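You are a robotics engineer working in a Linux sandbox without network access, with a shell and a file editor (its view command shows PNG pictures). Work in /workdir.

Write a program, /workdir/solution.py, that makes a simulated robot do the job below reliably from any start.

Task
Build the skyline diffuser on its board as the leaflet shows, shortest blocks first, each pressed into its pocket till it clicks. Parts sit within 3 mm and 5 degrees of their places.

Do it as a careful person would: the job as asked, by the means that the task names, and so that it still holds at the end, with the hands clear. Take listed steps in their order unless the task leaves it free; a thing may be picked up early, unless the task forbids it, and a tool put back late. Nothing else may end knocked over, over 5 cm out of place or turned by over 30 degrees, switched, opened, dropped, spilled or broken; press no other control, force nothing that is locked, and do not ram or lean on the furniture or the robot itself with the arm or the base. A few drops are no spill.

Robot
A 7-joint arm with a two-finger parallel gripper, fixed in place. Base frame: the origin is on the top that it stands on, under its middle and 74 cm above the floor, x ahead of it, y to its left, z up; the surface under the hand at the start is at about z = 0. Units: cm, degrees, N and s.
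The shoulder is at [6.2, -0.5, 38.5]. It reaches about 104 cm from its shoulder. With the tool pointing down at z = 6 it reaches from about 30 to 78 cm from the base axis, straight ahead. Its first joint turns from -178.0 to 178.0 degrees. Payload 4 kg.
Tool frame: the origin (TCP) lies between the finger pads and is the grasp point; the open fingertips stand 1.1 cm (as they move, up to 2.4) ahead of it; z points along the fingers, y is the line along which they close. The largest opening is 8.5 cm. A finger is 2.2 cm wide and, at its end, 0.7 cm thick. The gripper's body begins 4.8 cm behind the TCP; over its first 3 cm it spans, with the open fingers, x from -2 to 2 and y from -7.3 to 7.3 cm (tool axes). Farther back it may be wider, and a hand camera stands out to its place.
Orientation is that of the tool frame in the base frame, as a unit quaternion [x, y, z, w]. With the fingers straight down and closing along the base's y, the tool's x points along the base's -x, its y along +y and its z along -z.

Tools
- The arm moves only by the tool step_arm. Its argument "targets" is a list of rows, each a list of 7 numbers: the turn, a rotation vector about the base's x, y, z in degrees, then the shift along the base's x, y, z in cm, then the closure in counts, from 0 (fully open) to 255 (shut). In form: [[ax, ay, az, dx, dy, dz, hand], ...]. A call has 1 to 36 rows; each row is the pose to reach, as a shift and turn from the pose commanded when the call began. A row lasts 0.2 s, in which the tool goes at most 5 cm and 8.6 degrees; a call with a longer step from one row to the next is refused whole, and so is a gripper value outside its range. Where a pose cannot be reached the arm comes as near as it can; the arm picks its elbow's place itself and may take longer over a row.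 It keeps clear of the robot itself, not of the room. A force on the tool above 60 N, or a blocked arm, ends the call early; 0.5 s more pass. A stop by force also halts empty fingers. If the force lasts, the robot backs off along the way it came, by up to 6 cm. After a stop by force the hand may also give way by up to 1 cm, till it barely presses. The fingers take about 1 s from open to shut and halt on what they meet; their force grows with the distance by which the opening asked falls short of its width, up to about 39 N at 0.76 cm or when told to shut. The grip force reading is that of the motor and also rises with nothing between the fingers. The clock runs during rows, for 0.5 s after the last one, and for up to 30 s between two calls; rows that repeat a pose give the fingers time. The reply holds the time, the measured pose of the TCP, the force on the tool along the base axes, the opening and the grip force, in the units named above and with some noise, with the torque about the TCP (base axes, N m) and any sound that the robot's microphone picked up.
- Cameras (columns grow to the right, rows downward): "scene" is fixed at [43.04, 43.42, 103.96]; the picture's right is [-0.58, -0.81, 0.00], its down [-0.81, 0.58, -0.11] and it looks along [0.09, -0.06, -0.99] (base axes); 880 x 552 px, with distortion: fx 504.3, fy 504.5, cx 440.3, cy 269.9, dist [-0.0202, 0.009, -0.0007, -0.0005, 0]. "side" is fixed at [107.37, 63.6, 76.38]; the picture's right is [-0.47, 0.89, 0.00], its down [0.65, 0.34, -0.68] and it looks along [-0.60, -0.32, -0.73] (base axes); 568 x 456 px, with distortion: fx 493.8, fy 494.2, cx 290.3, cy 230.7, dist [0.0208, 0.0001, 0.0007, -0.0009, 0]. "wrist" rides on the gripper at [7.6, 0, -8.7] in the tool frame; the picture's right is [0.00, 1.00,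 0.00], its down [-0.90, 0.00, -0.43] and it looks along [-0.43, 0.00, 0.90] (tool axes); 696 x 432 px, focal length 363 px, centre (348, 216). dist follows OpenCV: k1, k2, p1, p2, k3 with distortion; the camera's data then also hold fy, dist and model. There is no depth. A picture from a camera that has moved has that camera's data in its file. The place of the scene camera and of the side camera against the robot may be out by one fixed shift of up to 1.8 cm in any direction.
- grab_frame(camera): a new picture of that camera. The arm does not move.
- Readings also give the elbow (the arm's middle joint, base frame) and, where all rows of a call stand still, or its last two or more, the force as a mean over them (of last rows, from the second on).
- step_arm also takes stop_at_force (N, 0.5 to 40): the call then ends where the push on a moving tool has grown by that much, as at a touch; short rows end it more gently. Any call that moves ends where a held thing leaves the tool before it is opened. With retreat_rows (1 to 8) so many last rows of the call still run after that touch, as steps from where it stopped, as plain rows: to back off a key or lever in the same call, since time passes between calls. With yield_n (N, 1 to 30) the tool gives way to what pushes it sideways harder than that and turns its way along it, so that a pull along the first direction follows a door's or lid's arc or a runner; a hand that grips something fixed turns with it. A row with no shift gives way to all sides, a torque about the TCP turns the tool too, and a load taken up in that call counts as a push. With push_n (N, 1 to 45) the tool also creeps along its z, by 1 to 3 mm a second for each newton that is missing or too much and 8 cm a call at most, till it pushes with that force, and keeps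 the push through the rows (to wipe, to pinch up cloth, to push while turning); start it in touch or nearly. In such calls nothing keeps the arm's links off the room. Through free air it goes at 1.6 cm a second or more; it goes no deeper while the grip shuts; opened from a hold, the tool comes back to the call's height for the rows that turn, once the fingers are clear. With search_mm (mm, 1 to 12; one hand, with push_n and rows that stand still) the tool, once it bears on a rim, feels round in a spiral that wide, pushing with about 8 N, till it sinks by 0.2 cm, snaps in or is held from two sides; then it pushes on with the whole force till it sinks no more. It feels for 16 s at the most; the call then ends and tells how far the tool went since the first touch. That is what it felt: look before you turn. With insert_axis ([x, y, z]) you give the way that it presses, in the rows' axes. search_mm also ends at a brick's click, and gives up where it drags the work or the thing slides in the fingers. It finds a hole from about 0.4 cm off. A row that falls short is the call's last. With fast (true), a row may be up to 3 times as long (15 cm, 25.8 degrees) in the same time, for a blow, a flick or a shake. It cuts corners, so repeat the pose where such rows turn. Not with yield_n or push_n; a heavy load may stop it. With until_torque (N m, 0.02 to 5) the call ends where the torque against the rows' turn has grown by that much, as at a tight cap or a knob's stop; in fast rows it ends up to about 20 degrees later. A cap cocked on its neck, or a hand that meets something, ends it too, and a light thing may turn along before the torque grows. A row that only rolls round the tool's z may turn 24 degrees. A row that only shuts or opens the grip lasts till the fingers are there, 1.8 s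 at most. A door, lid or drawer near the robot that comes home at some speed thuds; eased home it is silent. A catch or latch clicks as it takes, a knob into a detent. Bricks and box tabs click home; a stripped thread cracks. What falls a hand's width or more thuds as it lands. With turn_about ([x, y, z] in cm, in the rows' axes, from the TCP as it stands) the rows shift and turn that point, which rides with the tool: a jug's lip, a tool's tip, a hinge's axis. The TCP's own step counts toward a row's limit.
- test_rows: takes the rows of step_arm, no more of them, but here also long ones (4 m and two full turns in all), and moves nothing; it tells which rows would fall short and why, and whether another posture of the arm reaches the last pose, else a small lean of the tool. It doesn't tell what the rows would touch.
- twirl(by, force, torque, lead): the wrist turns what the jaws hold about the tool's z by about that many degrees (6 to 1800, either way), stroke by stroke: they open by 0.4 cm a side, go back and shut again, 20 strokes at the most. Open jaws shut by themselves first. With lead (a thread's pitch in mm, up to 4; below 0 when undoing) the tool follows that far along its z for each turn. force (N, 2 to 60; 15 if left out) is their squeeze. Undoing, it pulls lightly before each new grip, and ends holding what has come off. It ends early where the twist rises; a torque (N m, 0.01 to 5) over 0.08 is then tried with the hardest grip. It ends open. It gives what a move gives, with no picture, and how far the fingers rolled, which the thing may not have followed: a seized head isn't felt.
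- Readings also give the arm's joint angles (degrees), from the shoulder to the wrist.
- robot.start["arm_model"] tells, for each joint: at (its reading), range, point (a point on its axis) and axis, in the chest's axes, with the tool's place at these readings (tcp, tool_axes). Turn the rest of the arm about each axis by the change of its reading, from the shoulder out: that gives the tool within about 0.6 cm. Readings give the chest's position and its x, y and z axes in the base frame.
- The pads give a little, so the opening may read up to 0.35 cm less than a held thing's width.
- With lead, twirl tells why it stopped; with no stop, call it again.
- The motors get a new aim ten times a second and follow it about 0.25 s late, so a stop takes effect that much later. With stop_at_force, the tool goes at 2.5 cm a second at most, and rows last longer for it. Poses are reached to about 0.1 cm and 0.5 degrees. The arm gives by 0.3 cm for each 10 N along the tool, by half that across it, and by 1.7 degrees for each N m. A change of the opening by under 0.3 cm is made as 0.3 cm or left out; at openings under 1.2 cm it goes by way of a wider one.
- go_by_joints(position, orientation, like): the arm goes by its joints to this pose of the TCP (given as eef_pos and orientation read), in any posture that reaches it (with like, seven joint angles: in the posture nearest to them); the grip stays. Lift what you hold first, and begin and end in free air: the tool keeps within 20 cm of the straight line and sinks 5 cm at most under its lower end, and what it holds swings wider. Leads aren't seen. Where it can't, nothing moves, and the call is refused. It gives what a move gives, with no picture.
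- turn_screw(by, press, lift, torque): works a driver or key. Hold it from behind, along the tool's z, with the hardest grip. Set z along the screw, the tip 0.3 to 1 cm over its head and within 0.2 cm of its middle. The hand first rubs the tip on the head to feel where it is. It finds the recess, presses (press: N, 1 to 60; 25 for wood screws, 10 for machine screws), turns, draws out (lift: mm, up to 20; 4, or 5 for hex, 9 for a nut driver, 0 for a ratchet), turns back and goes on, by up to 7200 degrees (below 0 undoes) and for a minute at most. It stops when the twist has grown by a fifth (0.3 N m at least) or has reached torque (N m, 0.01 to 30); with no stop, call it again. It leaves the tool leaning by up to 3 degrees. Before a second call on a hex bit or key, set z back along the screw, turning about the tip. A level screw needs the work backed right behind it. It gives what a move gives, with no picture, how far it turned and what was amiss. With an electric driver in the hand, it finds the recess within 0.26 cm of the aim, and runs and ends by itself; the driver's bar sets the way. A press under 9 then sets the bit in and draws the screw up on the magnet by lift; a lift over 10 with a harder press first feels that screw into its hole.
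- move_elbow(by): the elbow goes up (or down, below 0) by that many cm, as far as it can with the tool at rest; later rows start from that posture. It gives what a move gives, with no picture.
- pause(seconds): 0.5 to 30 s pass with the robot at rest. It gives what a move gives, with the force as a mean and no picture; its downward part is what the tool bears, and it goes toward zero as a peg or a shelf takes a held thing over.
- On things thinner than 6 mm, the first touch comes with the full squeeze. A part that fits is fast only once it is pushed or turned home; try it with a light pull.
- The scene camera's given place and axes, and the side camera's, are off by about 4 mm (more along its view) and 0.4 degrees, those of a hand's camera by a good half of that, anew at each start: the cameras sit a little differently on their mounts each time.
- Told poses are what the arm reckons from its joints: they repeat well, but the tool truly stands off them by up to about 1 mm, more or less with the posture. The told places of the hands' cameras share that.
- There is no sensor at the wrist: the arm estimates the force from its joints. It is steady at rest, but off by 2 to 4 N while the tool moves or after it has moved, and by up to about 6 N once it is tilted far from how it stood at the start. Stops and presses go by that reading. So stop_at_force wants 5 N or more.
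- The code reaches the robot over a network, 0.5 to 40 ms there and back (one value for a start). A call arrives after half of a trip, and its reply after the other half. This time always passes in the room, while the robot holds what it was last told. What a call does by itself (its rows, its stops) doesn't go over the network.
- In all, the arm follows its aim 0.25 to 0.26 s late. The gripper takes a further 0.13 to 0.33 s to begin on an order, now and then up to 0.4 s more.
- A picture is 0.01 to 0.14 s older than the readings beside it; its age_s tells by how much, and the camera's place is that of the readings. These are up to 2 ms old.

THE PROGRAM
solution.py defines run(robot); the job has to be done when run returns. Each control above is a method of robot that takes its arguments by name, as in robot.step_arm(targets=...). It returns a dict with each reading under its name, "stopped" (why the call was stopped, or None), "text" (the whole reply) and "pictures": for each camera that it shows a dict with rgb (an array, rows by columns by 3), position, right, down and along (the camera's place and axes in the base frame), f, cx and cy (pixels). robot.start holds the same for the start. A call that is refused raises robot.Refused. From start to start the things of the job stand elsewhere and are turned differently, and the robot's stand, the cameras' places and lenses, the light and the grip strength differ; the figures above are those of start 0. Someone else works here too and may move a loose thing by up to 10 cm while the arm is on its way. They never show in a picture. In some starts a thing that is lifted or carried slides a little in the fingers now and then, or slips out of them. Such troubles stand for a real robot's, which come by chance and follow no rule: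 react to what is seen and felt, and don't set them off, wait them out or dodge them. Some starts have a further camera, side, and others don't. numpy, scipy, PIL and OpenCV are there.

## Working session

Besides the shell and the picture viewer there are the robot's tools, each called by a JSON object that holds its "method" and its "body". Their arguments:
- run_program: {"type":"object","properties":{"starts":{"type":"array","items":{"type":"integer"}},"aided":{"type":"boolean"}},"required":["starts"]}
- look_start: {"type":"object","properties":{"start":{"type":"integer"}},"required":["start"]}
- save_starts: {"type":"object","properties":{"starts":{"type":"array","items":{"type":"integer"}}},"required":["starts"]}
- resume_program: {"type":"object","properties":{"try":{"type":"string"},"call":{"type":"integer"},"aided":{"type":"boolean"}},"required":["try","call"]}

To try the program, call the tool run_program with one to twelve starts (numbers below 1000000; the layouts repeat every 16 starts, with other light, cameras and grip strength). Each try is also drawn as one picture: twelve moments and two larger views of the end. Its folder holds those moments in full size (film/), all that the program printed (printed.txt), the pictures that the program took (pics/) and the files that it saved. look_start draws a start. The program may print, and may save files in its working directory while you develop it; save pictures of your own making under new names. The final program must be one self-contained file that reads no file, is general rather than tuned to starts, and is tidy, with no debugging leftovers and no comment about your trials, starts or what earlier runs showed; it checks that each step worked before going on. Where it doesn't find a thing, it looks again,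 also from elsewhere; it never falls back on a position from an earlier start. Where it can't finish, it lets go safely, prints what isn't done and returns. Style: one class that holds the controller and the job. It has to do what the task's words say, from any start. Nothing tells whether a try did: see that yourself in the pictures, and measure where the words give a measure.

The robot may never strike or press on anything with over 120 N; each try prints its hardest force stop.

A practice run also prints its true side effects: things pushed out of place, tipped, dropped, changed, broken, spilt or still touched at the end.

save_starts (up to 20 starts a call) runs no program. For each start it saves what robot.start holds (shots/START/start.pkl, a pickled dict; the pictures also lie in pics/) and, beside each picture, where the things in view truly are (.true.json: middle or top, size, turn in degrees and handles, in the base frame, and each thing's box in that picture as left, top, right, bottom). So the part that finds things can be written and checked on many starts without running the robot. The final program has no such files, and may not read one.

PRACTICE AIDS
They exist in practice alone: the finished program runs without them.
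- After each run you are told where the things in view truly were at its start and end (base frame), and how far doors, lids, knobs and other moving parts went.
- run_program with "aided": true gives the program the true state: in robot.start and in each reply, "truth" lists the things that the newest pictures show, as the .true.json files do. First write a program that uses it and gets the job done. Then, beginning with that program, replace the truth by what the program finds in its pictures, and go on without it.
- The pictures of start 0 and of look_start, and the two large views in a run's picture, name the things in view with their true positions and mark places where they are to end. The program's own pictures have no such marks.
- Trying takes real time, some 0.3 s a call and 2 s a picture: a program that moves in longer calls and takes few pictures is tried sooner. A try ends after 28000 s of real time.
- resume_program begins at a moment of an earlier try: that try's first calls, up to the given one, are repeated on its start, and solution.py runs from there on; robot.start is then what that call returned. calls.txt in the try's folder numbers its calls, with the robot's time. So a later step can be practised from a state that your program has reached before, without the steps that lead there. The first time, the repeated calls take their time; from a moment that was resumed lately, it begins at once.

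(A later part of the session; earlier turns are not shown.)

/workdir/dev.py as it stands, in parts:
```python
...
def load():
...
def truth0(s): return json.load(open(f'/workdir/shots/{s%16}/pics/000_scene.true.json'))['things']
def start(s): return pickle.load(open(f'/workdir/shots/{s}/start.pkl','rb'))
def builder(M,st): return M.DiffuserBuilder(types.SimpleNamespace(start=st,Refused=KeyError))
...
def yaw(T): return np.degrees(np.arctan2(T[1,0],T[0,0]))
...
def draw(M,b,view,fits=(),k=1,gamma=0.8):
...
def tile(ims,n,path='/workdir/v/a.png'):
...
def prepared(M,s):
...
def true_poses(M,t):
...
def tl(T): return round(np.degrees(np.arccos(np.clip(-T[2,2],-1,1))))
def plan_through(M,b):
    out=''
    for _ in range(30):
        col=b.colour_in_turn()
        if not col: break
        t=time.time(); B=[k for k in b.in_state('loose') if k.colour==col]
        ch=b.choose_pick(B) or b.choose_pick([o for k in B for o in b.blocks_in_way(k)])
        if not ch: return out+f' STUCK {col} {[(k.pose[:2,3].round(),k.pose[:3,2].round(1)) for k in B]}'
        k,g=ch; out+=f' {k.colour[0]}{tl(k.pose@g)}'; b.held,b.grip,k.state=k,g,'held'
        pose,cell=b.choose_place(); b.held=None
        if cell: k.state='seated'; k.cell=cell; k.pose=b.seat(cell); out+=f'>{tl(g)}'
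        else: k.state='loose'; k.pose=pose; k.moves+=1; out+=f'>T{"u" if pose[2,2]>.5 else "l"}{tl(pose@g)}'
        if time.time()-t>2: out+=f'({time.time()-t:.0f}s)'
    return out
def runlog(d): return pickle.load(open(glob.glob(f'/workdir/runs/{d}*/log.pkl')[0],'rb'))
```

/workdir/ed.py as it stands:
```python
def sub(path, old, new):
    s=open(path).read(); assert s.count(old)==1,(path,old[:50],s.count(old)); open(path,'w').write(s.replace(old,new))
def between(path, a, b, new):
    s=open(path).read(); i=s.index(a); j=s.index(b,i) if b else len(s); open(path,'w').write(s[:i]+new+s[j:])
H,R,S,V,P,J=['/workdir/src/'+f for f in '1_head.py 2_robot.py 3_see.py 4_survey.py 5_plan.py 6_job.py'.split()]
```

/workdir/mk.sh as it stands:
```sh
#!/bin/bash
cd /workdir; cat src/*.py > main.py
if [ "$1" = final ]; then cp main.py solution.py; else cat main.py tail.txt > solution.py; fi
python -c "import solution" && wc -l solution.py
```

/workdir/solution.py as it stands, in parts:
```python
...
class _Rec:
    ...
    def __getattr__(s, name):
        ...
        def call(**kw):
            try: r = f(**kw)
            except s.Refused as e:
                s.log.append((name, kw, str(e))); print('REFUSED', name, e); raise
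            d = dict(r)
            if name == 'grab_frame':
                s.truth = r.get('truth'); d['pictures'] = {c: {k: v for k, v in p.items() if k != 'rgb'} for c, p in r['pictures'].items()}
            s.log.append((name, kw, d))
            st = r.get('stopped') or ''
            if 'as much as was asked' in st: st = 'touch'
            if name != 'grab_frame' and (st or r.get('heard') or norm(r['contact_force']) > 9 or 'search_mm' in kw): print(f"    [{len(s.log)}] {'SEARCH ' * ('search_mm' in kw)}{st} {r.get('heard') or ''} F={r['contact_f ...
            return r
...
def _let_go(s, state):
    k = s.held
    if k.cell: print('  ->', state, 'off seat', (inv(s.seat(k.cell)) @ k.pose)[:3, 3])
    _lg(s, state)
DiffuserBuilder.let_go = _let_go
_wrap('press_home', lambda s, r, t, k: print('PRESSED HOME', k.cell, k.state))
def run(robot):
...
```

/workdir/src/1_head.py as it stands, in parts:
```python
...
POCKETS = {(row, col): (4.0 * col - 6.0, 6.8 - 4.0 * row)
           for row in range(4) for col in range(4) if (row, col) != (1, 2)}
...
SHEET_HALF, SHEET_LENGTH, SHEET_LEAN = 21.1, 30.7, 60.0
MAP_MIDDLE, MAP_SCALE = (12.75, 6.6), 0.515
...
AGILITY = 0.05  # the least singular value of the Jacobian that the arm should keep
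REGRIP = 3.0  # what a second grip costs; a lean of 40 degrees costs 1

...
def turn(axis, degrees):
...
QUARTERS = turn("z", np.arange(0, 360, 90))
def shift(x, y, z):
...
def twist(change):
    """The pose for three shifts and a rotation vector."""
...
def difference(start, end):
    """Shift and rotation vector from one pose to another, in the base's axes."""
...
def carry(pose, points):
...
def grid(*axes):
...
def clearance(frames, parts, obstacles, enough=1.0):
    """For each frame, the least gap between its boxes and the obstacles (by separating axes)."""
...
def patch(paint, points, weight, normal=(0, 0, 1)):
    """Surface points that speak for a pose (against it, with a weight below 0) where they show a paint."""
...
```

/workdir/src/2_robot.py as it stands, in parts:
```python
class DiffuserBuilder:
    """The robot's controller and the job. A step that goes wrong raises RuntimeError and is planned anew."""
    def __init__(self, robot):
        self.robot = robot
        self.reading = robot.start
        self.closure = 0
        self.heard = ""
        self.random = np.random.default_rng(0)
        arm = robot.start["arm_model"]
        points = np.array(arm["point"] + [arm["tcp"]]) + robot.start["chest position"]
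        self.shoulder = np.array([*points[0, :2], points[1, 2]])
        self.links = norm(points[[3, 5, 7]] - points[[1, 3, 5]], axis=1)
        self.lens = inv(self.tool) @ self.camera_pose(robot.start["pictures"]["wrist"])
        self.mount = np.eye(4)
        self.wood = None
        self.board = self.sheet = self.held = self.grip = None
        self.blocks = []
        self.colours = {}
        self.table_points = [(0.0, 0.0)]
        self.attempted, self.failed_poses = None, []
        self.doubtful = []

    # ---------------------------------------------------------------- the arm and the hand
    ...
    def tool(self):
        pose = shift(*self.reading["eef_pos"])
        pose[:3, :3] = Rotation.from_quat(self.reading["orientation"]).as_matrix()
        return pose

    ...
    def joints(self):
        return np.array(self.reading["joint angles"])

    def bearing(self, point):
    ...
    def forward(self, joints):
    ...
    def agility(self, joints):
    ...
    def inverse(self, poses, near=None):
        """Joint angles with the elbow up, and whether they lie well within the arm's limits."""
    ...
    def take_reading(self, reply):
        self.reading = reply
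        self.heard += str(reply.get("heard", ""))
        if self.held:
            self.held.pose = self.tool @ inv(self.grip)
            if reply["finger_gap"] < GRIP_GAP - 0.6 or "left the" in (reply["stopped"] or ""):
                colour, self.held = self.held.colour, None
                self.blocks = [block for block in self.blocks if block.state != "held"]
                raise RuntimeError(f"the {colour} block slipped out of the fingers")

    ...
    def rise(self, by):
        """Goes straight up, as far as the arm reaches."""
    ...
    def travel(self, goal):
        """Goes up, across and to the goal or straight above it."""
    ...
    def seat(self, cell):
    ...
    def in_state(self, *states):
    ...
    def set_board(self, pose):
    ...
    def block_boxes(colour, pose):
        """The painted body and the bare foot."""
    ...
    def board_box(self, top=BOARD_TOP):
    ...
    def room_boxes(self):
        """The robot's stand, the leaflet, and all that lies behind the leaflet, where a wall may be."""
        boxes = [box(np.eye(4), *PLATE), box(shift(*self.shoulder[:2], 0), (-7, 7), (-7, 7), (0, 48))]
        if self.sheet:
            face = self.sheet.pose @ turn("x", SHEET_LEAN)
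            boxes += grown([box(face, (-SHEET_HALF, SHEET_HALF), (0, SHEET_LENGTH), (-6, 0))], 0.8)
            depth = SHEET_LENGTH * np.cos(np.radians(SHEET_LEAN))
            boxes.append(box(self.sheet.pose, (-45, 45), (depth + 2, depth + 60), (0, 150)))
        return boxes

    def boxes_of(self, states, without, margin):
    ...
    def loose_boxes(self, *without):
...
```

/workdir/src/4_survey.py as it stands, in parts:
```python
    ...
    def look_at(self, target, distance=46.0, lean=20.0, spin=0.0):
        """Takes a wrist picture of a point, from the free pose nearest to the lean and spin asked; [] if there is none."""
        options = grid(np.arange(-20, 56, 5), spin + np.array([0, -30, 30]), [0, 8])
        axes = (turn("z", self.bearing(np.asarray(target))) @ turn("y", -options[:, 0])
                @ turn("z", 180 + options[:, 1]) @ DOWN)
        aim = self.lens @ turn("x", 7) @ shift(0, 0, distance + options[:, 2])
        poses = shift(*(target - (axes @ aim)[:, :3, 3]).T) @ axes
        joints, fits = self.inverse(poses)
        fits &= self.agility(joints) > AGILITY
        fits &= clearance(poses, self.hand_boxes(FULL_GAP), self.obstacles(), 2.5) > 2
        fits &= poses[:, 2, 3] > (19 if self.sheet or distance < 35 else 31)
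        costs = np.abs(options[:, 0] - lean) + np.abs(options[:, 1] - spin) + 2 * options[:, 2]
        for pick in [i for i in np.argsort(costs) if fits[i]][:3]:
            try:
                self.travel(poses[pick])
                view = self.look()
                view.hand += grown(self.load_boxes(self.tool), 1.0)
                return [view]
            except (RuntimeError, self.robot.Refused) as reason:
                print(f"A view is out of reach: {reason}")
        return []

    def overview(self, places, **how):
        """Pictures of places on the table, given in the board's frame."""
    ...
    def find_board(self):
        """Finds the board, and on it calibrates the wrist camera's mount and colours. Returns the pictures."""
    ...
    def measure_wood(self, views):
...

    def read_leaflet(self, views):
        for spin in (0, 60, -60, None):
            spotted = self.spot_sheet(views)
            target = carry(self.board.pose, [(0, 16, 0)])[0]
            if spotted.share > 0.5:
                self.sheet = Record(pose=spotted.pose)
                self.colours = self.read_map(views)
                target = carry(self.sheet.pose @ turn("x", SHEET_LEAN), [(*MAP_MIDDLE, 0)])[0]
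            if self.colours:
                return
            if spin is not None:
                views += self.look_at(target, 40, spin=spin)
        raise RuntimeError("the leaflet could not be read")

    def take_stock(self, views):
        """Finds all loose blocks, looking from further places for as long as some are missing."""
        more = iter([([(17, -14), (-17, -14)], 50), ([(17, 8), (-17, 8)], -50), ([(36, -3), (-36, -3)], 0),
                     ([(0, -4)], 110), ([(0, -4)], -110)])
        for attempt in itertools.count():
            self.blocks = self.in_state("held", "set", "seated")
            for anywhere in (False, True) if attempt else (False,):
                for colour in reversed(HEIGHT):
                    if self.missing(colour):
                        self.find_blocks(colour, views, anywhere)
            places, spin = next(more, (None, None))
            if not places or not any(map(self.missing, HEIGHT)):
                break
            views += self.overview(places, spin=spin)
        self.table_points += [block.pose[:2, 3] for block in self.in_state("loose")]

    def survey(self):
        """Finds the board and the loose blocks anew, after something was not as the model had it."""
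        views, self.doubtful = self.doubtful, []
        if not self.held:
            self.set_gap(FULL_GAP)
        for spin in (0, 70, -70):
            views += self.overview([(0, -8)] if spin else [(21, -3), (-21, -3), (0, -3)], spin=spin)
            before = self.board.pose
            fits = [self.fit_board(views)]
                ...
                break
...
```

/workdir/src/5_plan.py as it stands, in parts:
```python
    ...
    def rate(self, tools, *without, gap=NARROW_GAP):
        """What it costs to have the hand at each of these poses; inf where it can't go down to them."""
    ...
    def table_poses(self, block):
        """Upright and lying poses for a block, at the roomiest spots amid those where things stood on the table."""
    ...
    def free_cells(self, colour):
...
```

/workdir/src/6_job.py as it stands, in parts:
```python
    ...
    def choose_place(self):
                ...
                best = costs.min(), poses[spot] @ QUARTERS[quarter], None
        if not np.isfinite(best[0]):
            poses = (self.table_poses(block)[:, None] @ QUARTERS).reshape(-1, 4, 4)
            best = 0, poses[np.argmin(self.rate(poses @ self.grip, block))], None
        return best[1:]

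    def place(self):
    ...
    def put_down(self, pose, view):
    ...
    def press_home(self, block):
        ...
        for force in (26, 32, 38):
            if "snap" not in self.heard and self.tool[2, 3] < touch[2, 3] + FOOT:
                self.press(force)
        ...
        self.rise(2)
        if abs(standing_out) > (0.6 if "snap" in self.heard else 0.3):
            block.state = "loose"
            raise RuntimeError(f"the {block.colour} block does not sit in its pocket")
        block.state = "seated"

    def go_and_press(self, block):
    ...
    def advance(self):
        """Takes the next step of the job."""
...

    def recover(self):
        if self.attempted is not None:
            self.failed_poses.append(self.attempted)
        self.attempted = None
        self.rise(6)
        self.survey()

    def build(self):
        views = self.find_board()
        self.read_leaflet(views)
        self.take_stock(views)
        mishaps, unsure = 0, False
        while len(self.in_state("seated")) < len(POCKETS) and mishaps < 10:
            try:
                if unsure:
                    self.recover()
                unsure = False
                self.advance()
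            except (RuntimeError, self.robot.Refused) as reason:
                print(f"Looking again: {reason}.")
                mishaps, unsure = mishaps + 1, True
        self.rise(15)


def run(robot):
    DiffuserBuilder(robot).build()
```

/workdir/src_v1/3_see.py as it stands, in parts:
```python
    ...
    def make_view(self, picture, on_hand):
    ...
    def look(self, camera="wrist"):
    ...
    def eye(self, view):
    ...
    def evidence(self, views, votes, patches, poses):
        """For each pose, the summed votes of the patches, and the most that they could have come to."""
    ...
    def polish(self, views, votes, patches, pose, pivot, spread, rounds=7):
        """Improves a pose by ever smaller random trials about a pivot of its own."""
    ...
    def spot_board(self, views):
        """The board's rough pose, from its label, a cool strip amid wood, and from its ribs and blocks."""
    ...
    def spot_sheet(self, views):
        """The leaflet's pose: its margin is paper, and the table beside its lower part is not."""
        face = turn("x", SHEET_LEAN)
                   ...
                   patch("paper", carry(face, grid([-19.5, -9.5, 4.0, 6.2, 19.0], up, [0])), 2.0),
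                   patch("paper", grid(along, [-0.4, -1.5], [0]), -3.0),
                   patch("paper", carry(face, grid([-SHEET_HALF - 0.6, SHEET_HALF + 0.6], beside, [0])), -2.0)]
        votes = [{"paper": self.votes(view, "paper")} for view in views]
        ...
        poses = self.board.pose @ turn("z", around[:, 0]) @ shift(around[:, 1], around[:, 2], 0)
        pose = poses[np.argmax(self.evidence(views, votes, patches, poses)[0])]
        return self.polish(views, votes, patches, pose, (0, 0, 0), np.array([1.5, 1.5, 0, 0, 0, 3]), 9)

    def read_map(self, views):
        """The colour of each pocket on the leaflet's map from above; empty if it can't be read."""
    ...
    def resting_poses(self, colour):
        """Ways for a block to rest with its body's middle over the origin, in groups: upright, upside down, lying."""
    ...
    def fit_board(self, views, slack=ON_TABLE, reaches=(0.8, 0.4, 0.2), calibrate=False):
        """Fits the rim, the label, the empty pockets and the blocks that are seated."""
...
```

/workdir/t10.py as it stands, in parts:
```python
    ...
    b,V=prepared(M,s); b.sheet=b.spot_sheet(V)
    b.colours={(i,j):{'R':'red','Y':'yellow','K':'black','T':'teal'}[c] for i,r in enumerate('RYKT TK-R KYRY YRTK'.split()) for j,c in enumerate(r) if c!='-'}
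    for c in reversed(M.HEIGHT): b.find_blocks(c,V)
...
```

```bash
cd /workdir && cat >> dev.py <<'E'
def runviews(b,run,lo=0,hi=1e9):
    """call index (1-based in log) -> view"""
    st,L=runlog(run); d=glob.glob(f'/workdir/runs/{run}*')[0]; files=sorted(glob.glob(d+'/pics/*.png'),key=lambda f:int(f.split('/')[-1].split('_')[0])); files=[f for f in files if not f.split('/')[-1].startswith('000')]
    out={}; last=st; k=0; keep=b.reading
    for i,(n,kw,r) in enumerate(L):
        if isinstance(r,str): continue
        if n=='grab_frame':
            f=files[k]; k+=1
            if lo<=i+1<=hi:
                cam=kw['camera']; p=dict(r['pictures'][cam]); p['rgb']=cv2.imread(f)[:,:,::-1]; b.reading=last
                out[i+1]=b.make_view(p,cam=='wrist'); out[i+1].reading=last; out[i+1].truth=r.get('truth')
        else: last=r
    b.reading=keep
    return out
def runprep(M,run):
    st,L=runlog(run); b=builder(M,st); V=list(runviews(b,run,0,40).values())[:6]
    b.board=M.Record(pose=b.spot_board(V[:3]).pose)
    b.set_board(b.fit_board(V[:3],calibrate=True).pose)
    b.set_board(b.fit_board(V,reaches=(0.8,0.5,0.3,0.2,0.15),calibrate=True).pose); b.measure_wood(V)
    return b,V
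E
cat > t13.py <<'E'
from dev import *
M=load()
b,V=runprep(M,'009_start0')
s=b.spot_sheet(V); print('first',s.pose[:2,3],yaw(s.pose),s.total,s.share)
W=runviews(b,'009_start0',240,530); K=list(W); print(K)
for k0 in (246,281,311,341,361,440,470):
    ks=[k for k in K if k>=k0-3][:3]
    s=b.spot_sheet([W[k] for k in ks]); print(ks,s.pose[:2,3],yaw(s.pose),s.total,s.share)
tile([draw(M,b,W[k]) for k in [k for k in K if k>=358][:4]],2)
E
python t13.py
```

```text
first [45.31  2.21] 178.65502346961551 25.31846818222046 0.9988934629467756
[245, 248, 251, 254, 257, 260, 263, 266, 269, 272, 280, 283, 286, 289, 292, 295, 298, 301, 304, 310, 313, 316, 319, 322, 325, 328, 331, 334, 340, 343, 346, 350, 361, 364, 367, 370, 373, 376, 379, 382, 385, 387, 401, 403, 414, 423, 425, 440, 443, 446, 449, 452, 455, 458, 461, 464, 470, 473, 476, 479, 482, 485, 488, 491, 494, 500, 510, 512, 523, 525]
[245, 248, 251] [46.04  2.11] 178.0108076870745 10.899136489412761 1.0
[280, 283, 286] [46.    2.22] 177.7914868217389 10.67183217549998 0.9996017353925881
[310, 313, 316] [45.71  2.15] 179.09524867352843 10.626604663347461 0.9976901439027807
[340, 343, 346] [46.05  2.15] 178.14790242929126 10.789554466151706 1.0
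[361, 364, 367] [88.03 25.59] -90.22107859367078 11.082552666919721 0.7440909286252088
[440, 443, 446] [45.08 -1.82] 169.2373331835106 9.004741341137075 0.974484457627219
[470, 473, 476] [44.99 -1.95] 169.43710847805627 9.108220117997 0.9837020479777049
```

View /workdir/v/a.png

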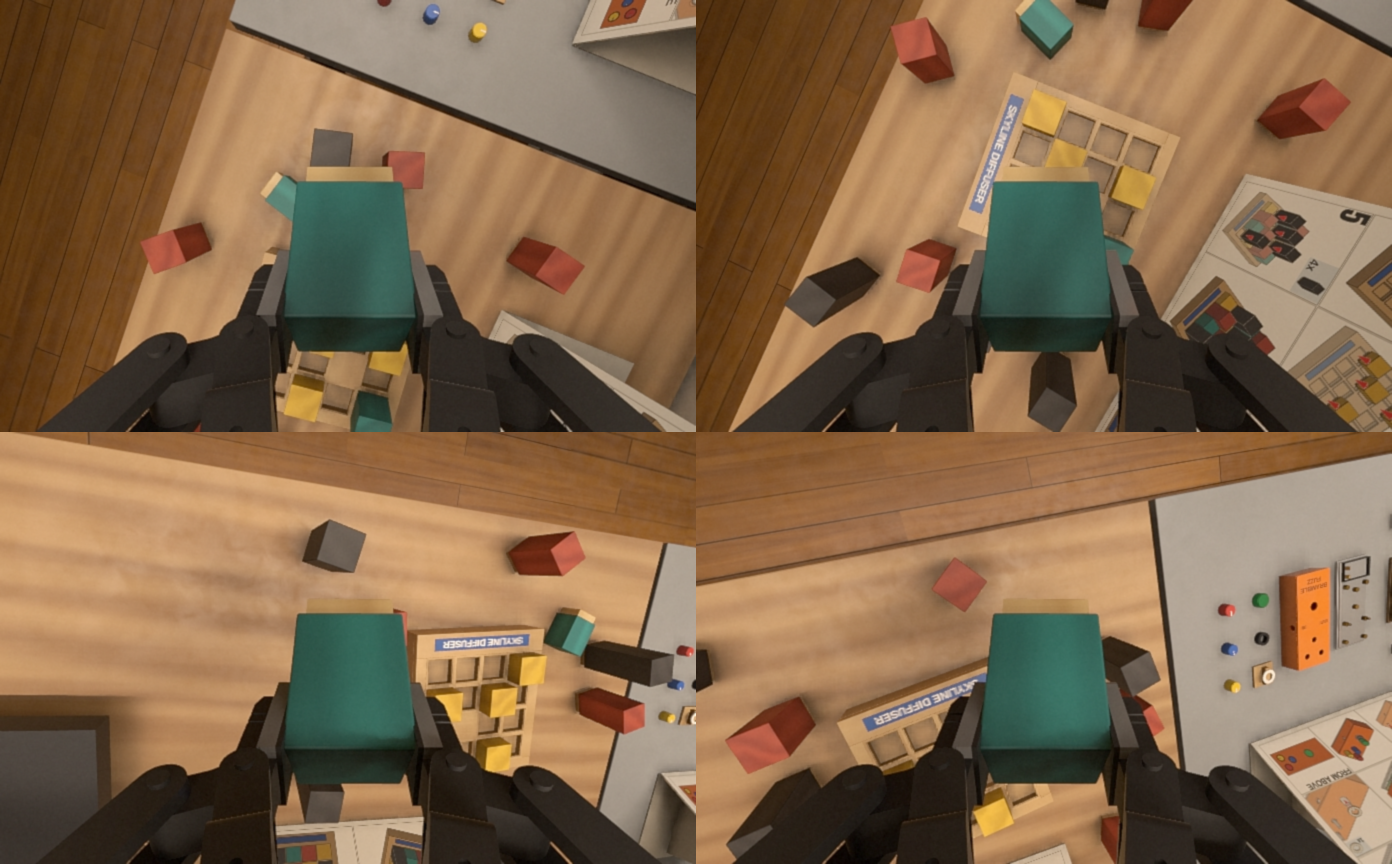

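```bash
cd /workdir && python - <<'E'
from ed import *
sub(S,'''        pose = poses[np.argmax(self.evidence(views, votes, patches, poses)[0])]
        return self.polish(views, votes, patches, pose, (0, 0, 0), np.array([1.5, 1.5, 0, 0, 0, 3]), 9)
''','''        if self.sheet:
            poses = self.sheet.pose @ twist(grid(*[np.arange(-12, 12.1, 1.5)] * 2, [0], [0], [0], np.arange(-28, 29, 4)))
        total, most = self.evidence(views, votes, patches, poses)
        found = self.polish(views, votes, patches, poses[np.argmax(total - 0.5 * most)], (0, 0, 0),
                            np.array([1.5, 1.5, 0, 0, 0, 3]), 9)
        return found if found.share > 0.85 and found.total > 5 else None
''')
sub(S,'''"""The leaflet's pose: its margin is paper, and the table beside its lower part is not."""''','''"""The leaflet, if it shows: its margin is paper, and the table beside its lower part is not."""''')
between(V,'    def read_leaflet(','    def take_stock','''    def read_leaflet(self, views):
        for spin in (0, 60, -60, None):
            self.sheet = None
            self.sheet = self.spot_sheet(views)
            target = carry(self.board.pose, [(0, 16, 0)])[0]
            if self.sheet:
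                self.colours = self.read_map(views)
                target = carry(self.sheet.pose @ turn("x", SHEET_LEAN), [(*MAP_MIDDLE, 0)])[0]
            if self.colours:
                return
            if spin is not None:
                views += self.look_at(target, 40, spin=spin)
        raise RuntimeError("the leaflet could not be read")

''')
sub(V,'''        spotted = self.spot_sheet(views)
        if spotted.share > 0.5:
            self.sheet.pose = spotted.pose
''','''        self.sheet = self.spot_sheet(views) or self.sheet
''')
sub(V,'''aim = self.lens @ turn("x", 7) @''','''aim = self.lens @ turn("x", 17 if self.held else 7) @''')
sub(V,'''        self.table_points += [block.pose[:2, 3] for block in self.in_state("loose")]
''','''        for block in self.in_state("loose"):
            self.table_points.append(block.pose[:2, 3])
            for cell in self.free_cells(block.colour):
                off = inv(self.seat(cell)) @ block.pose
                square = np.abs(off[:3, :3]).max(1).min() > 0.99 and off[2, 2] > 0
                if square and (np.abs(off[:3, 3]) < (0.4, 0.4, 1.0)).all() and self.jammed.count(cell) < 2:
                    block.state, block.cell, block.pose = "set", cell, self.seat(cell)
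''')
sub(R,'''        self.heard = ""
''','''        self.clicked = False
''')
sub(R,'''        self.doubtful = []
''','''        self.doubtful, self.jammed = [], []
''')
sub(R,'''        self.heard += str(reply.get("heard", ""))
''','''        heard = str(reply.get("heard", ""))
        if "snap" in heard or "pop" in heard:
            self.clicked = heard.rfind("snap") > heard.rfind("pop")
''')
s=open(J).read()
s=s.replace('self.heard = ""','self.clicked = False').replace('"snap" not in self.heard','not self.clicked').replace('"snap" in self.heard','self.clicked')
open(J,'w').write(s)
sub(J,'''            block.state = "loose"
            raise RuntimeError(f"the {block.colour} block does not sit in its pocket")
''','''            block.state = "loose"
            self.jammed.append(block.cell)
            raise RuntimeError(f"the {block.colour} block does not sit in its pocket")
''')
between(J,'    def recover(self):',None,'''    def recover(self):
        """Backs off from a step that went wrong and looks at everything again."""
        if self.attempted is not None:
            self.failed_poses.append(self.attempted)
        self.attempted = None
        self.rise(6)
        self.survey()

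    def work(self):
        """Takes step after step till all blocks are home, or till so many steps in a row have brought none home."""
        unsure, steps = False, 0
        while len(self.in_state("seated")) < len(POCKETS) and steps < PATIENCE:
            seated = len(self.in_state("seated"))
            try:
                if unsure:
                    self.recover()
                unsure = False
                self.advance()
            except (RuntimeError, self.robot.Refused) as reason:
                print(f"Looking again: {reason}.")
                unsure, steps = True, steps + 2
            steps = 0 if len(self.in_state("seated")) > seated else steps + 1

    def withdraw(self):
        """Lays down what the hand still holds and lifts the hand clear."""
        if self.held:
            pose = self.any_table_pose()
            self.travel(pose @ self.grip)
            self.put_down(pose, self.look())
        self.rise(15)

    def build(self):
        for stage in (self.prepare, self.work, self.withdraw):
            try:
                stage()
            except (RuntimeError, self.robot.Refused) as reason:
                print(f"Stopped: {reason}.")
                break
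        home = [block.cell for block in self.in_state("seated")]
        left = [f"row {row + 1}, column {col + 1}" for row, col in POCKETS if (row, col) not in home]
        print(f"Not done: no block has clicked home in {'; '.join(left)}." if left else "The diffuser is built.")


def run(robot):
    DiffuserBuilder(robot).build()
''')
sub(V,'    def survey(self):','''    def prepare(self):
        views = self.find_board()
        self.read_leaflet(views)
        self.take_stock(views)

    def survey(self):''')
sub(J,'''        if not np.isfinite(best[0]):
            poses = (self.table_poses(block)[:, None] @ QUARTERS).reshape(-1, 4, 4)
            best = 0, poses[np.argmin(self.rate(poses @ self.grip, block))], None
        return best[1:]
''','''        return best[1:] if np.isfinite(best[0]) else (self.any_table_pose(), None)

    def any_table_pose(self):
        poses = (self.table_poses(self.held)[:, None] @ QUARTERS).reshape(-1, 4, 4)
        costs = self.rate(poses @ self.grip, self.held)
        if not np.isfinite(costs).any():
            raise RuntimeError(f"there is no place to put the {self.held.colour} block down")
        return poses[np.argmin(costs)]
''')
sub(H,'REGRIP = 3.0','PATIENCE = 36\nREGRIP = 3.0')
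sub('tail.txt',"""    if k.cell: print('  ->', state, 'off seat', (inv(s.seat(k.cell)) @ k.pose)[:3, 3])""","""    if state == 'set': print('  ->', state, 'z', round(k.pose[2, 3], 2))""")
sub('tail.txt',"""print('PRESSED HOME', k.cell, k.state))""","""print('  HOME' if s.clicked else '  NO CLICK', k.cell))""")
sub('tail.txt',"""            if name != 'grab_frame' and (st or r.get('heard')""","""            if st == 'touch' and not r.get('heard'): return r
            if name != 'grab_frame' and (st or r.get('heard')""")
E
./mk.sh; python t13.py; cat > t14.py <<'E'
# offline: plan all layouts from the true poses, including the ways
from dev import *
M=load()
from scipy.spatial.transform import Rotation as Rot
import os
sheets=pickle.load(open('sheets.pkl','rb')) if os.path.exists('sheets.pkl') else {}
E
cat t5.py | head -30; cat shots/1/pics/000_scene.true.json | head -c 900
```

```text
1422 solution.py
first [45.31  2.21] 178.65502346961551 25.31846818222046 0.9988934629467756
[245, 248, 251, 254, 257, 260, 263, 266, 269, 272, 280, 283, 286, 289, 292, 295, 298, 301, 304, 310, 313, 316, 319, 322, 325, 328, 331, 334, 340, 343, 346, 350, 361, 364, 367, 370, 373, 376, 379, 382, 385, 387, 401, 403, 414, 423, 425, 440, 443, 446, 449, 452, 455, 458, 461, 464, 470, 473, 476, 479, 482, 485, 488, 491, 494, 500, 510, 512, 523, 525]
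[245, 248, 251] [46.04  2.11] 178.0108076870745 10.899136489412761 1.0
[280, 283, 286] [46.    2.22] 177.7914868217389 10.67183217549998 0.9996017353925881
[310, 313, 316] [45.71  2.15] 179.09524867352843 10.626604663347461 0.9976901439027807
[340, 343, 346] [46.05  2.15] 178.14790242929126 10.789554466151706 1.0
[361, 364, 367] [45.81  2.48] 176.7272834937527 5.301286197390018 0.9899904312771174
[440, 443, 446] [45.08 -1.82] 169.2373331835106 9.004741341137075 0.974484457627219
[470, 473, 476] [44.99 -1.95] 169.43710847805627 9.108220117997 0.9837020479777049
from dev import *
M=load()
ims=[];im2=[]
for s,k in ((0,0),(2,0),(12,0),(13,1),(14,1)):
    b,V=prepared(M,s); t=time.time()
    r=b.spot_sheet(V); b.sheet=r
    im=rectify(M,b,V[k],r.pose@M.turn('x',60),(6,22),(-1,15),0.05)
    for x,y in M.POCKETS.values(): cv2.circle(im,(int((-6+M.MAP_MIDDLE[0]+x*M.MAP_SCALE)/.05),int((15-M.MAP_MIDDLE[1]-y*M.MAP_SCALE)/.05)),2,(255,255,255),-1)
    ims.append(im)
    t=time.time()
    for c in M.HEIGHT: b.find_blocks(c,V)
    C=compare(M,b,truth0(s))
    print(s,len(b.blocks),round(time.time()-t,1),' '.join(f'{c[0]}{e:.2f}/{y:.0f}/{tl:.0f}' for c,e,y,tl in C))
tile(ims,5)
{"time_s": 0.0, "things": [{"name": "diffuser board", "centre": [44.1, -36.6, 2.2], "size": [18.8, 20.4, 4.4], "yaw": 130.0, "tilt": 0, "foot_top_z": [0.0, 4.4], "box": [432, 232, 573, 377]}, {"name": "yellow block", "centre": [45.3, -13.2, 1.8], "size": [3.8, 3.8, 3.5], "yaw": 146.0, "tilt": 0, "foot_top_z": [0.0, 3.5], "box": [366, 256, 395, 284]}, {"name": "yellow block", "centre": [71.2, -41.7, 1.8], "size": [3.8, 3.8, 3.5], "yaw": -75.0, "tilt": 0, "foot_top_z": [0.0, 3.5], "box": [546, 159, 569, 183]}, {"name": "yellow block", "centre": [27.6, -15.0, 1.8], "size": [3.8, 3.8, 3.5], "yaw": 163.0, "tilt": 0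, "foot_top_z": [0.0, 3.5], "box": [354, 350, 382, 380]}, {"name": "yellow block", "centre": [42.9, -58.7, 1.8], "size": [3.8, 3.8, 3.5], "yaw": 152.0, "tilt": 0, "foot_top_z": [0.0, 3.5], "box": [599, 323, 631, 352]}, {"name": "teal block", "centre": [56.9, -44.7, 3.0], "size": [3.
```

```bash
cd /workdir && cat > t14.py <<'E'
from dev import *
M=load(); out={}; ims=[]
for s in range(16):
    st=start(s); b=builder(M,st); T=truth0(s); t=T[0]; assert 'board' in t['name']
    v=b.make_view(st['pictures']['scene'],False); seen=b.spot_board([v]).pose
    true=M.shift(t['centre'][0],t['centre'][1],0)@M.turn('z',t['yaw'])
    b.board=M.Record(pose=seen); v.on_hand=True; v.hand=[(M.shift(0,0,500),np.ones(3))]; b.measure_wood([v])
    r=b.spot_sheet([v]) 
    if r is None:
        import re; f=M.Record
        old=M.DiffuserBuilder.polish
        def pol(self,*a):
            x=old(self,*a); x.sh=(x.share,x.total); x.share=1; x.total=9; return x
        M.DiffuserBuilder.polish=pol; r=b.spot_sheet([v]); M.DiffuserBuilder.polish=old; print(r.sh)
    b.sheet=r; sh=true@np.linalg.inv(seen)@r.pose
    out[s]=(true,sh); rel=np.linalg.inv(true)@sh
    print(s,len(T),true[:2,3],round(yaw(true)),rel[:2,3],round(yaw(rel)),''.join(b.read_map([v]).get((i,j),'-')[0] for i in range(4) for j in range(4)))
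pickle.dump(out,open('sheets.pkl','wb'))
E
python t14.py
```

```text
0 16 [55.2 21.6] -174 [11.96 18.44] -7 rybttb-rbyryyrtb
(np.float64(0.789356715684415), np.float64(8.382626067421064))
1 16 [ 44.1 -36.6] 130 [-30.82  -3.21] 95 ----------------
2 16 [43.2 37.1] -132 [ 9.33 17.8 ] -12 rybttb-rbyryyrtb
3 16 [62.1  3.4] 177 [-4.29 24.2 ] -3 rybttb-rbyryyrtb
4 16 [ 26.3 -46.2] 137 [ 9.18 14.23] 2 rybttb-rbyryyrtb
5 16 [ 29.  -48.1] 138 [ 5.93 20.18] 0 rybttb-rbyryyrtb
6 16 [55.9 -6. ] -177 [-32.32  -1.  ] 87 ----------------
7 16 [ 32.3 -39.9] 135 [-1.15 18.2 ] 4 rybttb-rbyryyrtb
(np.float64(0.7265312386541777), np.float64(6.517459522530924))
8 16 [63.2 -6.4] 179 [-30.48  22.65] 91 ----------------
9 16 [59.1 -8.3] -178 [12.42 23.1 ] 16 rybttb-rbyryyrtb
(np.float64(0.8119698303867374), np.float64(8.330309396938873))
10 16 [54.5 -1.3] 180 [-33.79  -3.54] 90 ----------------
11 16 [ 25. -46.] 127 [-3.38 18.61] -3 rybttb-rbyryyrtb
(np.float64(0.7721981136614166), np.float64(7.629397679768776))
12 16 [61.  -0.4] -180 [10.36 22.97] 11 rybttb-rbyryyrtb
13 16 [61.3 -8.3] -169 [ 2.16 14.98] -14 rybttb-rbyryyrtb
14 16 [ 59.3 -11.1] -178 [-3.19 23.64] -16 rybttb-rbyryyrtb
15 16 [62.1  0.5] -176 [-31.44   0.52] 86 ----------------
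```

```bash
cd /workdir && python - <<'E'
from ed import *
sub(S,'''                   patch("paper", grid(along, [-0.4, -1.5], [0]), -3.0),
''','''                   patch("paper", carry(face @ shift(*MAP_MIDDLE, 0), grid(beside - 3, beside - 3, [0])), -4.0),
                   patch("paper", grid(along, [-0.4, -1.5], [0]), -3.0),
''')
sub(S,"its margin is paper, and the table beside its lower part is not.","its margin is paper, while its map and the table beside it are not.")
E
python t14.py; python t13.py | grep -v '^\[245, 248, 251, 254'; python - <<'E'
from dev import *
M=load()
for s in (0,2,12,13,14):
    b,V=prepared(M,s); r=b.spot_sheet(V); b.sheet=r; print(s,r.total,r.share,''.join(b.read_map(V).get((i,j),'-')[0] for i in range(4) for j in range(4)))
E
```

```text
0 16 [55.2 21.6] -174 [11.96 18.44] -7 rybttb-rbyryyrtb
1 16 [ 44.1 -36.6] 130 [ 0.5  22.55] 6 rybttb-rbyryyrtb
2 16 [43.2 37.1] -132 [ 9.35 17.81] -12 rybttb-rbyryyrtb
3 16 [62.1  3.4] 177 [-4.26 24.15] -2 rybttb-rbyryyrtb
4 16 [ 26.3 -46.2] 137 [ 9.13 14.27] 2 rybttb-rbyryyrtb
5 16 [ 29.  -48.1] 138 [ 5.93 20.18] 0 rybttb-rbyryyrtb
6 16 [55.9 -6. ] -177 [-1.91 22.86] 10 ----------------
7 16 [ 32.3 -39.9] 135 [-1.13 18.13] 4 rybttb-rbyryyrtb
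(np.float64(0.7302551010210044), np.float64(8.821991054753095))
8 16 [63.2 -6.4] 179 [13.34 21.04] 20 ----------------
9 16 [59.1 -8.3] -178 [12.42 23.1 ] 16 rybttb-rbyryyrtb
(np.float64(0.5448549282307285), np.float64(4.926916475769145))
10 16 [54.5 -1.3] 180 [-7.51 -8.76] 158 ----------------
11 16 [ 25. -46.] 127 [-3.38 18.61] -3 rybttb-rbyryyrtb
(np.float64(0.8240618420142956), np.float64(10.873995713419188))
12 16 [61.  -0.4] -180 [10.48 23.01] 10 rybttb-rbyryyrtb
13 16 [61.3 -8.3] -169 [ 2.16 14.98] -14 rybttb-rbyryyrtb
14 16 [ 59.3 -11.1] -178 [-3.16 23.66] -16 rybttb-rbyryyrtb
15 16 [62.1  0.5] -176 [ 0.1 24.5] -12 rybttb-rbyryyrtb
first [45.29  2.2 ] 178.79958450903123 26.189470717527918 1.0
[245, 248, 251] [46.04  2.2 ] 177.93508433517695 12.283260185191548 1.0
[280, 283, 286] [46.06  2.23] 177.73642569197168 12.017472470656319 1.0
[310, 313, 316] [45.88  2.19] 178.66961245359894 11.623763222525994 1.0
[340, 343, 346] [46.06  2.26] 177.92997598589938 12.153753599764926 1.0
[361, 364, 367] [45.81  2.48] 176.7272834937527 5.301286197390018 0.9899904312771175
[440, 443, 446] [45.   -1.84] 169.21244255296008 9.463556949648083 0.9810003724351855
[470, 473, 476] [44.96 -2.02] 169.85038379954432 9.31576393934336 0.9822079388359028
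0 22.91786913500978 0.9970922956162649 ----------------
2 28.9706196340887 1.0 rybttb-rbyryyrtb
12 24.407073002511176 0.9751554533441598 rybttb-rbyryyrtb
13 37.29061786684807 0.9985727729225239 rybttb-rbyryyrtb
14 30.639268765678565 0.9999210337477284 rybttb-rbyryyrtb
```

```bash
cd /workdir && cat > mock.py <<'E'
from dev import *
M=load()
from scipy.spatial.transform import Rotation as Rot
from numpy.linalg import norm, inv
SH=pickle.load(open('sheets.pkl','rb')); SH[10]=(SH[10][0],SH[10][0]@M.shift(0,22,0))
ST={}
class Ref(Exception): pass
class Mock(M.DiffuserBuilder):
    def setq(s,q):
        T=s.forward(q[None])[0]; s.reading=dict(s.reading,**{'eef_pos':T[:3,3],'orientation':Rot.from_matrix(T[:3,:3]).as_quat(),'joint angles':q,'stopped':None})
        if s.held: s.held.pose=s.tool@inv(s.grip)
    def move(s,goal,guard=None):
        if guard in (6,7): goal=M.shift(0,0,.3)@goal
        o,r=M.difference(s.tool,goal); T=s.tool
        for f in np.linspace(0,1,6)[1:]:
            P=M.shift(*(T[:3,3]+f*o)); P[:3,:3]=Rot.from_rotvec(r*f,degrees=True).as_matrix()@T[:3,:3]
            q,fit=s.inverse(P[None],s.joints); s.setq(q[0]); a=s.agility(q)[0]
            if a<0.035 or (np.abs(q[0])>[175,126,175,145,175,117,175]).any(): s.notes.add(f'!q{q[0].round()}a{a:.3f}')
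        return True
    def follow(s,postures):
        s.pieces+=len(postures); s.top=max(s.top,s.forward(postures)[:,2,3].max())
        if len(postures)>1: s.out+=f'~{len(postures)}'
        s.setq(postures[-1])
    def set_gap(s,g): s.reading=dict(s.reading,finger_gap=3.7 if g==0 else g)
    def look(s,*a): return M.Record(hand=[])
    def check_loose(s,*a): pass
    def check_held(s,*a): pass
    def check_board(s,*a): pass
    def shows(s,*a): return True
    def press(s,f): s.clicked=True
    def survey(s):
        n=len(s.overview([(21, -3), (-21, -3), (0, -3)]))
        if n<3: s.notes.add(f'views{n}')
    def take(s,k,g): s.out+=f' {k.colour[0]}{tl(k.pose@g)}'; super().take(k,g)
    def insert(s,c,q): s.out+=f'>{tl(s.grip)}'; super().insert(c,q)
    def put_down(s,p,v): s.out+=f'>T{"u" if p[2,2]>.5 else "l"}{tl(p@s.grip)}'; super().put_down(p,v)
def make(s,seed=0,extra=0):
    if s not in ST: ST[s]=start(s)
    st=ST[s]; rng=np.random.default_rng(seed*100+s)
    b=Mock(types.SimpleNamespace(start=st,Refused=Ref)); b.out=''; b.notes=set(); b.pieces=0; b.top=0
    b.board=M.Record(pose=SH[s][0]); b.sheet=M.Record(pose=SH[s][1])
    b.colours={(i,j):{'R':'red','Y':'yellow','K':'black','T':'teal'}[c] for i,r in enumerate('RYKT TK-R KYRY YRTK'.split()) for j,c in enumerate(r) if c!='-'}
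    TT=truth0(s)[1:]
    for t in sorted(TT,key=lambda t:t['tilt']):
        col,P=true_poses(M,t); others=b.room_boxes()+b.loose_boxes()+[b.board_box()]
        cl=M.clearance(np.array(P),M.DiffuserBuilder.block_boxes(col,np.eye(4)),others)
        P=[p for p,c in zip(P,cl) if c>min(0,cl.max()-.01)]
        b.blocks.append(M.Record(colour=col,pose=P[rng.integers(len(P))],state='loose',cell=None,slack=M.ON_TABLE,moves=0))
    b.table_points+=[k.pose[:2,3] for k in b.blocks]
    for k in rng.permutation(15)[:extra]:
        k=b.blocks[k]
        for _ in range(200):
            g=b.resting_poses(k.colour)[rng.choice(3,p=[.15,.15,.7])]; f=rng.uniform(0,.8)
            xy=(1-f)*k.pose[:2,3]+f*b.board.pose[:2,3]+rng.normal(size=2)*3
            p=M.shift(*xy,0)@M.turn('z',rng.uniform(0,360))@g[0]
            if M.clearance(p[None],b.block_boxes(k.colour,np.eye(4)),b.room_boxes()+b.loose_boxes(k)+[b.board_box()])[0]>0: k.pose=p; break
    b.setq(np.array([b.bearing(b.board.pose[:3,3]),16,0,100,0,43,0.]))
    return b
if __name__=='__main__':
    import io,contextlib
    extra=int(sys.argv[1]); 
    for seed in eval(sys.argv[2]):
      for s in (eval(sys.argv[3]) if len(sys.argv)>3 else range(16)):
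        b=make(s,seed,extra); t=time.time(); f=io.StringIO()
        with contextlib.redirect_stdout(f): b.work(); b.withdraw()
        msgs=f.getvalue().splitlines()
        print(s,seed,len(b.in_state('seated')),f'{time.time()-t:.0f}s',b.out.replace('0>0','')[:330],list(b.notes)[:3] or '',(len(msgs),set(msgs)) if msgs else '',flush=True)
E
OMP_NUM_THREADS=1 timeout 550 python mock.py 0 [0]
```

```text
0 0 15 15s  y y y y38~4~4>38 t0~4>0 t0>Tl0 t60~4~4>30 t15~4~4>Tl15 t60~4 t60~4~4>30 r0~4>0 r r r23~2>23 b b0~4>0 b15>15 b8~2>8 ['views2'] (4, {'A view is out of reach: there is no free way for the arm', 'Looking again: there is no free way for the arm.'})
1 0 15 9s  y y y23~2~4>23 y0~2>0 t t8>8 t23~4~4>23 r0~2>0 r8>8 r r23~4>Tl23 r60~4 r60~4~4>30 b0~4>0 b15>15 b b0~4>0  (1, {'Looking again: there is no free way for the arm.'})
2 0 15 9s  y y y15~2>15 y30~4~4>30 t0~2>0 t t8>8 r r8>8 r r23~2>Tl23 r60~4~4>30 b15~2>15 b8>8 b8~2>8 b0~4>Tl0 b60~4~4>30  
3 0 15 5s  y y y30~2~4>30 t0~4>Tu0 y t t8>8 t r r8>8 r15>15 r23~2>23 b b8>8 b0~2>0 b0~4>0  
4 0 15 7s  y y8~4>8 y23~4~4>23 b8~2>Tu8 y8>8 t t t8~2~4>8 r r r15>15 r23~2~2>23 b0~4>0 b b b8>8 ['!q[ -58.   37.    0.  137.   98.    4. -129.]a0.015', '!q[ -76.   32.    0.  140. -102.   -4.   70.]a0.018', '!q[-58.  36.   0. 137. -96.  -4.  65.]a0.013'] 
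5 0 5 22s  y8>8 y8~2>8 y y t t8~2>Tl8 t60 t60 t60 t60 t60 t60 t23 t30 t60 t60 t23~2>Tl23 t60 ['!q[-94.  44.   0. 141. -92.   6.  36.]a0.015', '!q[-94.  43.   0. 141. -83.   6.  27.]a0.018', '!q[-94.  44.   0. 141. -99.   6.  43.]a0.020'] (11, {'Looking again: there is no free way for the arm.'})
6 0 15 14s  y y y y38~4~2>38 t0~2>0 t23~2~4>23 t60~4~2>30 r0~4>0 r r r15~2>15 b b8>8 b b8~4>8 ['views2'] (12, {'A view is out of reach: there is no free way for the arm', 'Looking again: there is no free way for the arm.'})
7 0 6 16s  y8>8 y23~2~4>23 y15~2>15 y68~4>Tu68 y0~4>0 t b0>Tu0 t30~2~4>Tu60 t8~4>8 t0>Tl0 t60 t60 t60 t60 t60 t60 t60 t60 t60 t60 t60 t60 ['!q[-58.  38.   0. 119. -81.   5.  92.]a0.024', '!q[ -58.   40.    0.  120. -106.    5.  118.]a0.033', '!q[ -58.   38.    0.  121. -100.    5.  112.]a0.023'] (12, {'Looking again: there is no free way for the arm.'})
8 0 15 3s  y y0~2>0 y15>15 y15~2>15 t8>8 t23~2~2>23 b0~2>Tu0 t r r r8>8 r15>15 b0~2>0 b b23>23 b0~2>0  
9 0 15 3s  y y15>15 y0~2>0 r0>Tu0 y8>8 t t8~2>8 t15>15 r r r23~4>23 r0~4>0 b0~2>0 b0~2>0 b0~2>0 b23~2>23  
10 0 15 3s  y y y y8>8 t t t8>8 r r r b15>Tu15 r15>15 b0~2>0 b b0~4>0 b  
11 0 15 4s  y y8>8 y8~2>8 b8~2>Tu8 y8~2>8 t t b0>Tu0 t0~2>0 r r r r15~2>15 b b8>8 b b  
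12 0 15 4s  y8>8 y y y t t t r r8>8 r15>15 r23~2>23 b b0~2~2>0 b8~2>8 b60~4~4>30  
13 0 15 2s  y y8>8 y8~4>8 y30~4~2>30 t8~4>8 t t8>8 r r r15>15 r23>23 b0~2>0 b0~2>0 b8>8 b0~2>0 ['!q[ -3.  37.   0. 139. -80.   7. 146.]a0.022', '!q[  -3.   40.    0.  139. -106.    7.  172.]a0.030', '!q[ -3.  40.   0. 139.  75.  -7.  -8.]a0.029'] 
14 0 15 4s  y8>8 y y23~4~4>23 y23~2~4>23 t0~2>0 t8>8 t60~4>30 r0~4>0 r r15>15 r38~2~4>38 b0~4>0 b0~4>0 b0~2>0 b15>15  
15 0 6 15s  y y8>8 y0~2>0 b15>Tu15 y15~2>15 t0~2>0 t0>Tl0 t60~4~4>30 b0~4>Tu0 t0>Tl0 t60 t60 t60 t30 t60 t23~2>Tl23 t60 t60 t60 t30 t60  (10, {'Looking again: there is no free way for the arm.'})
```

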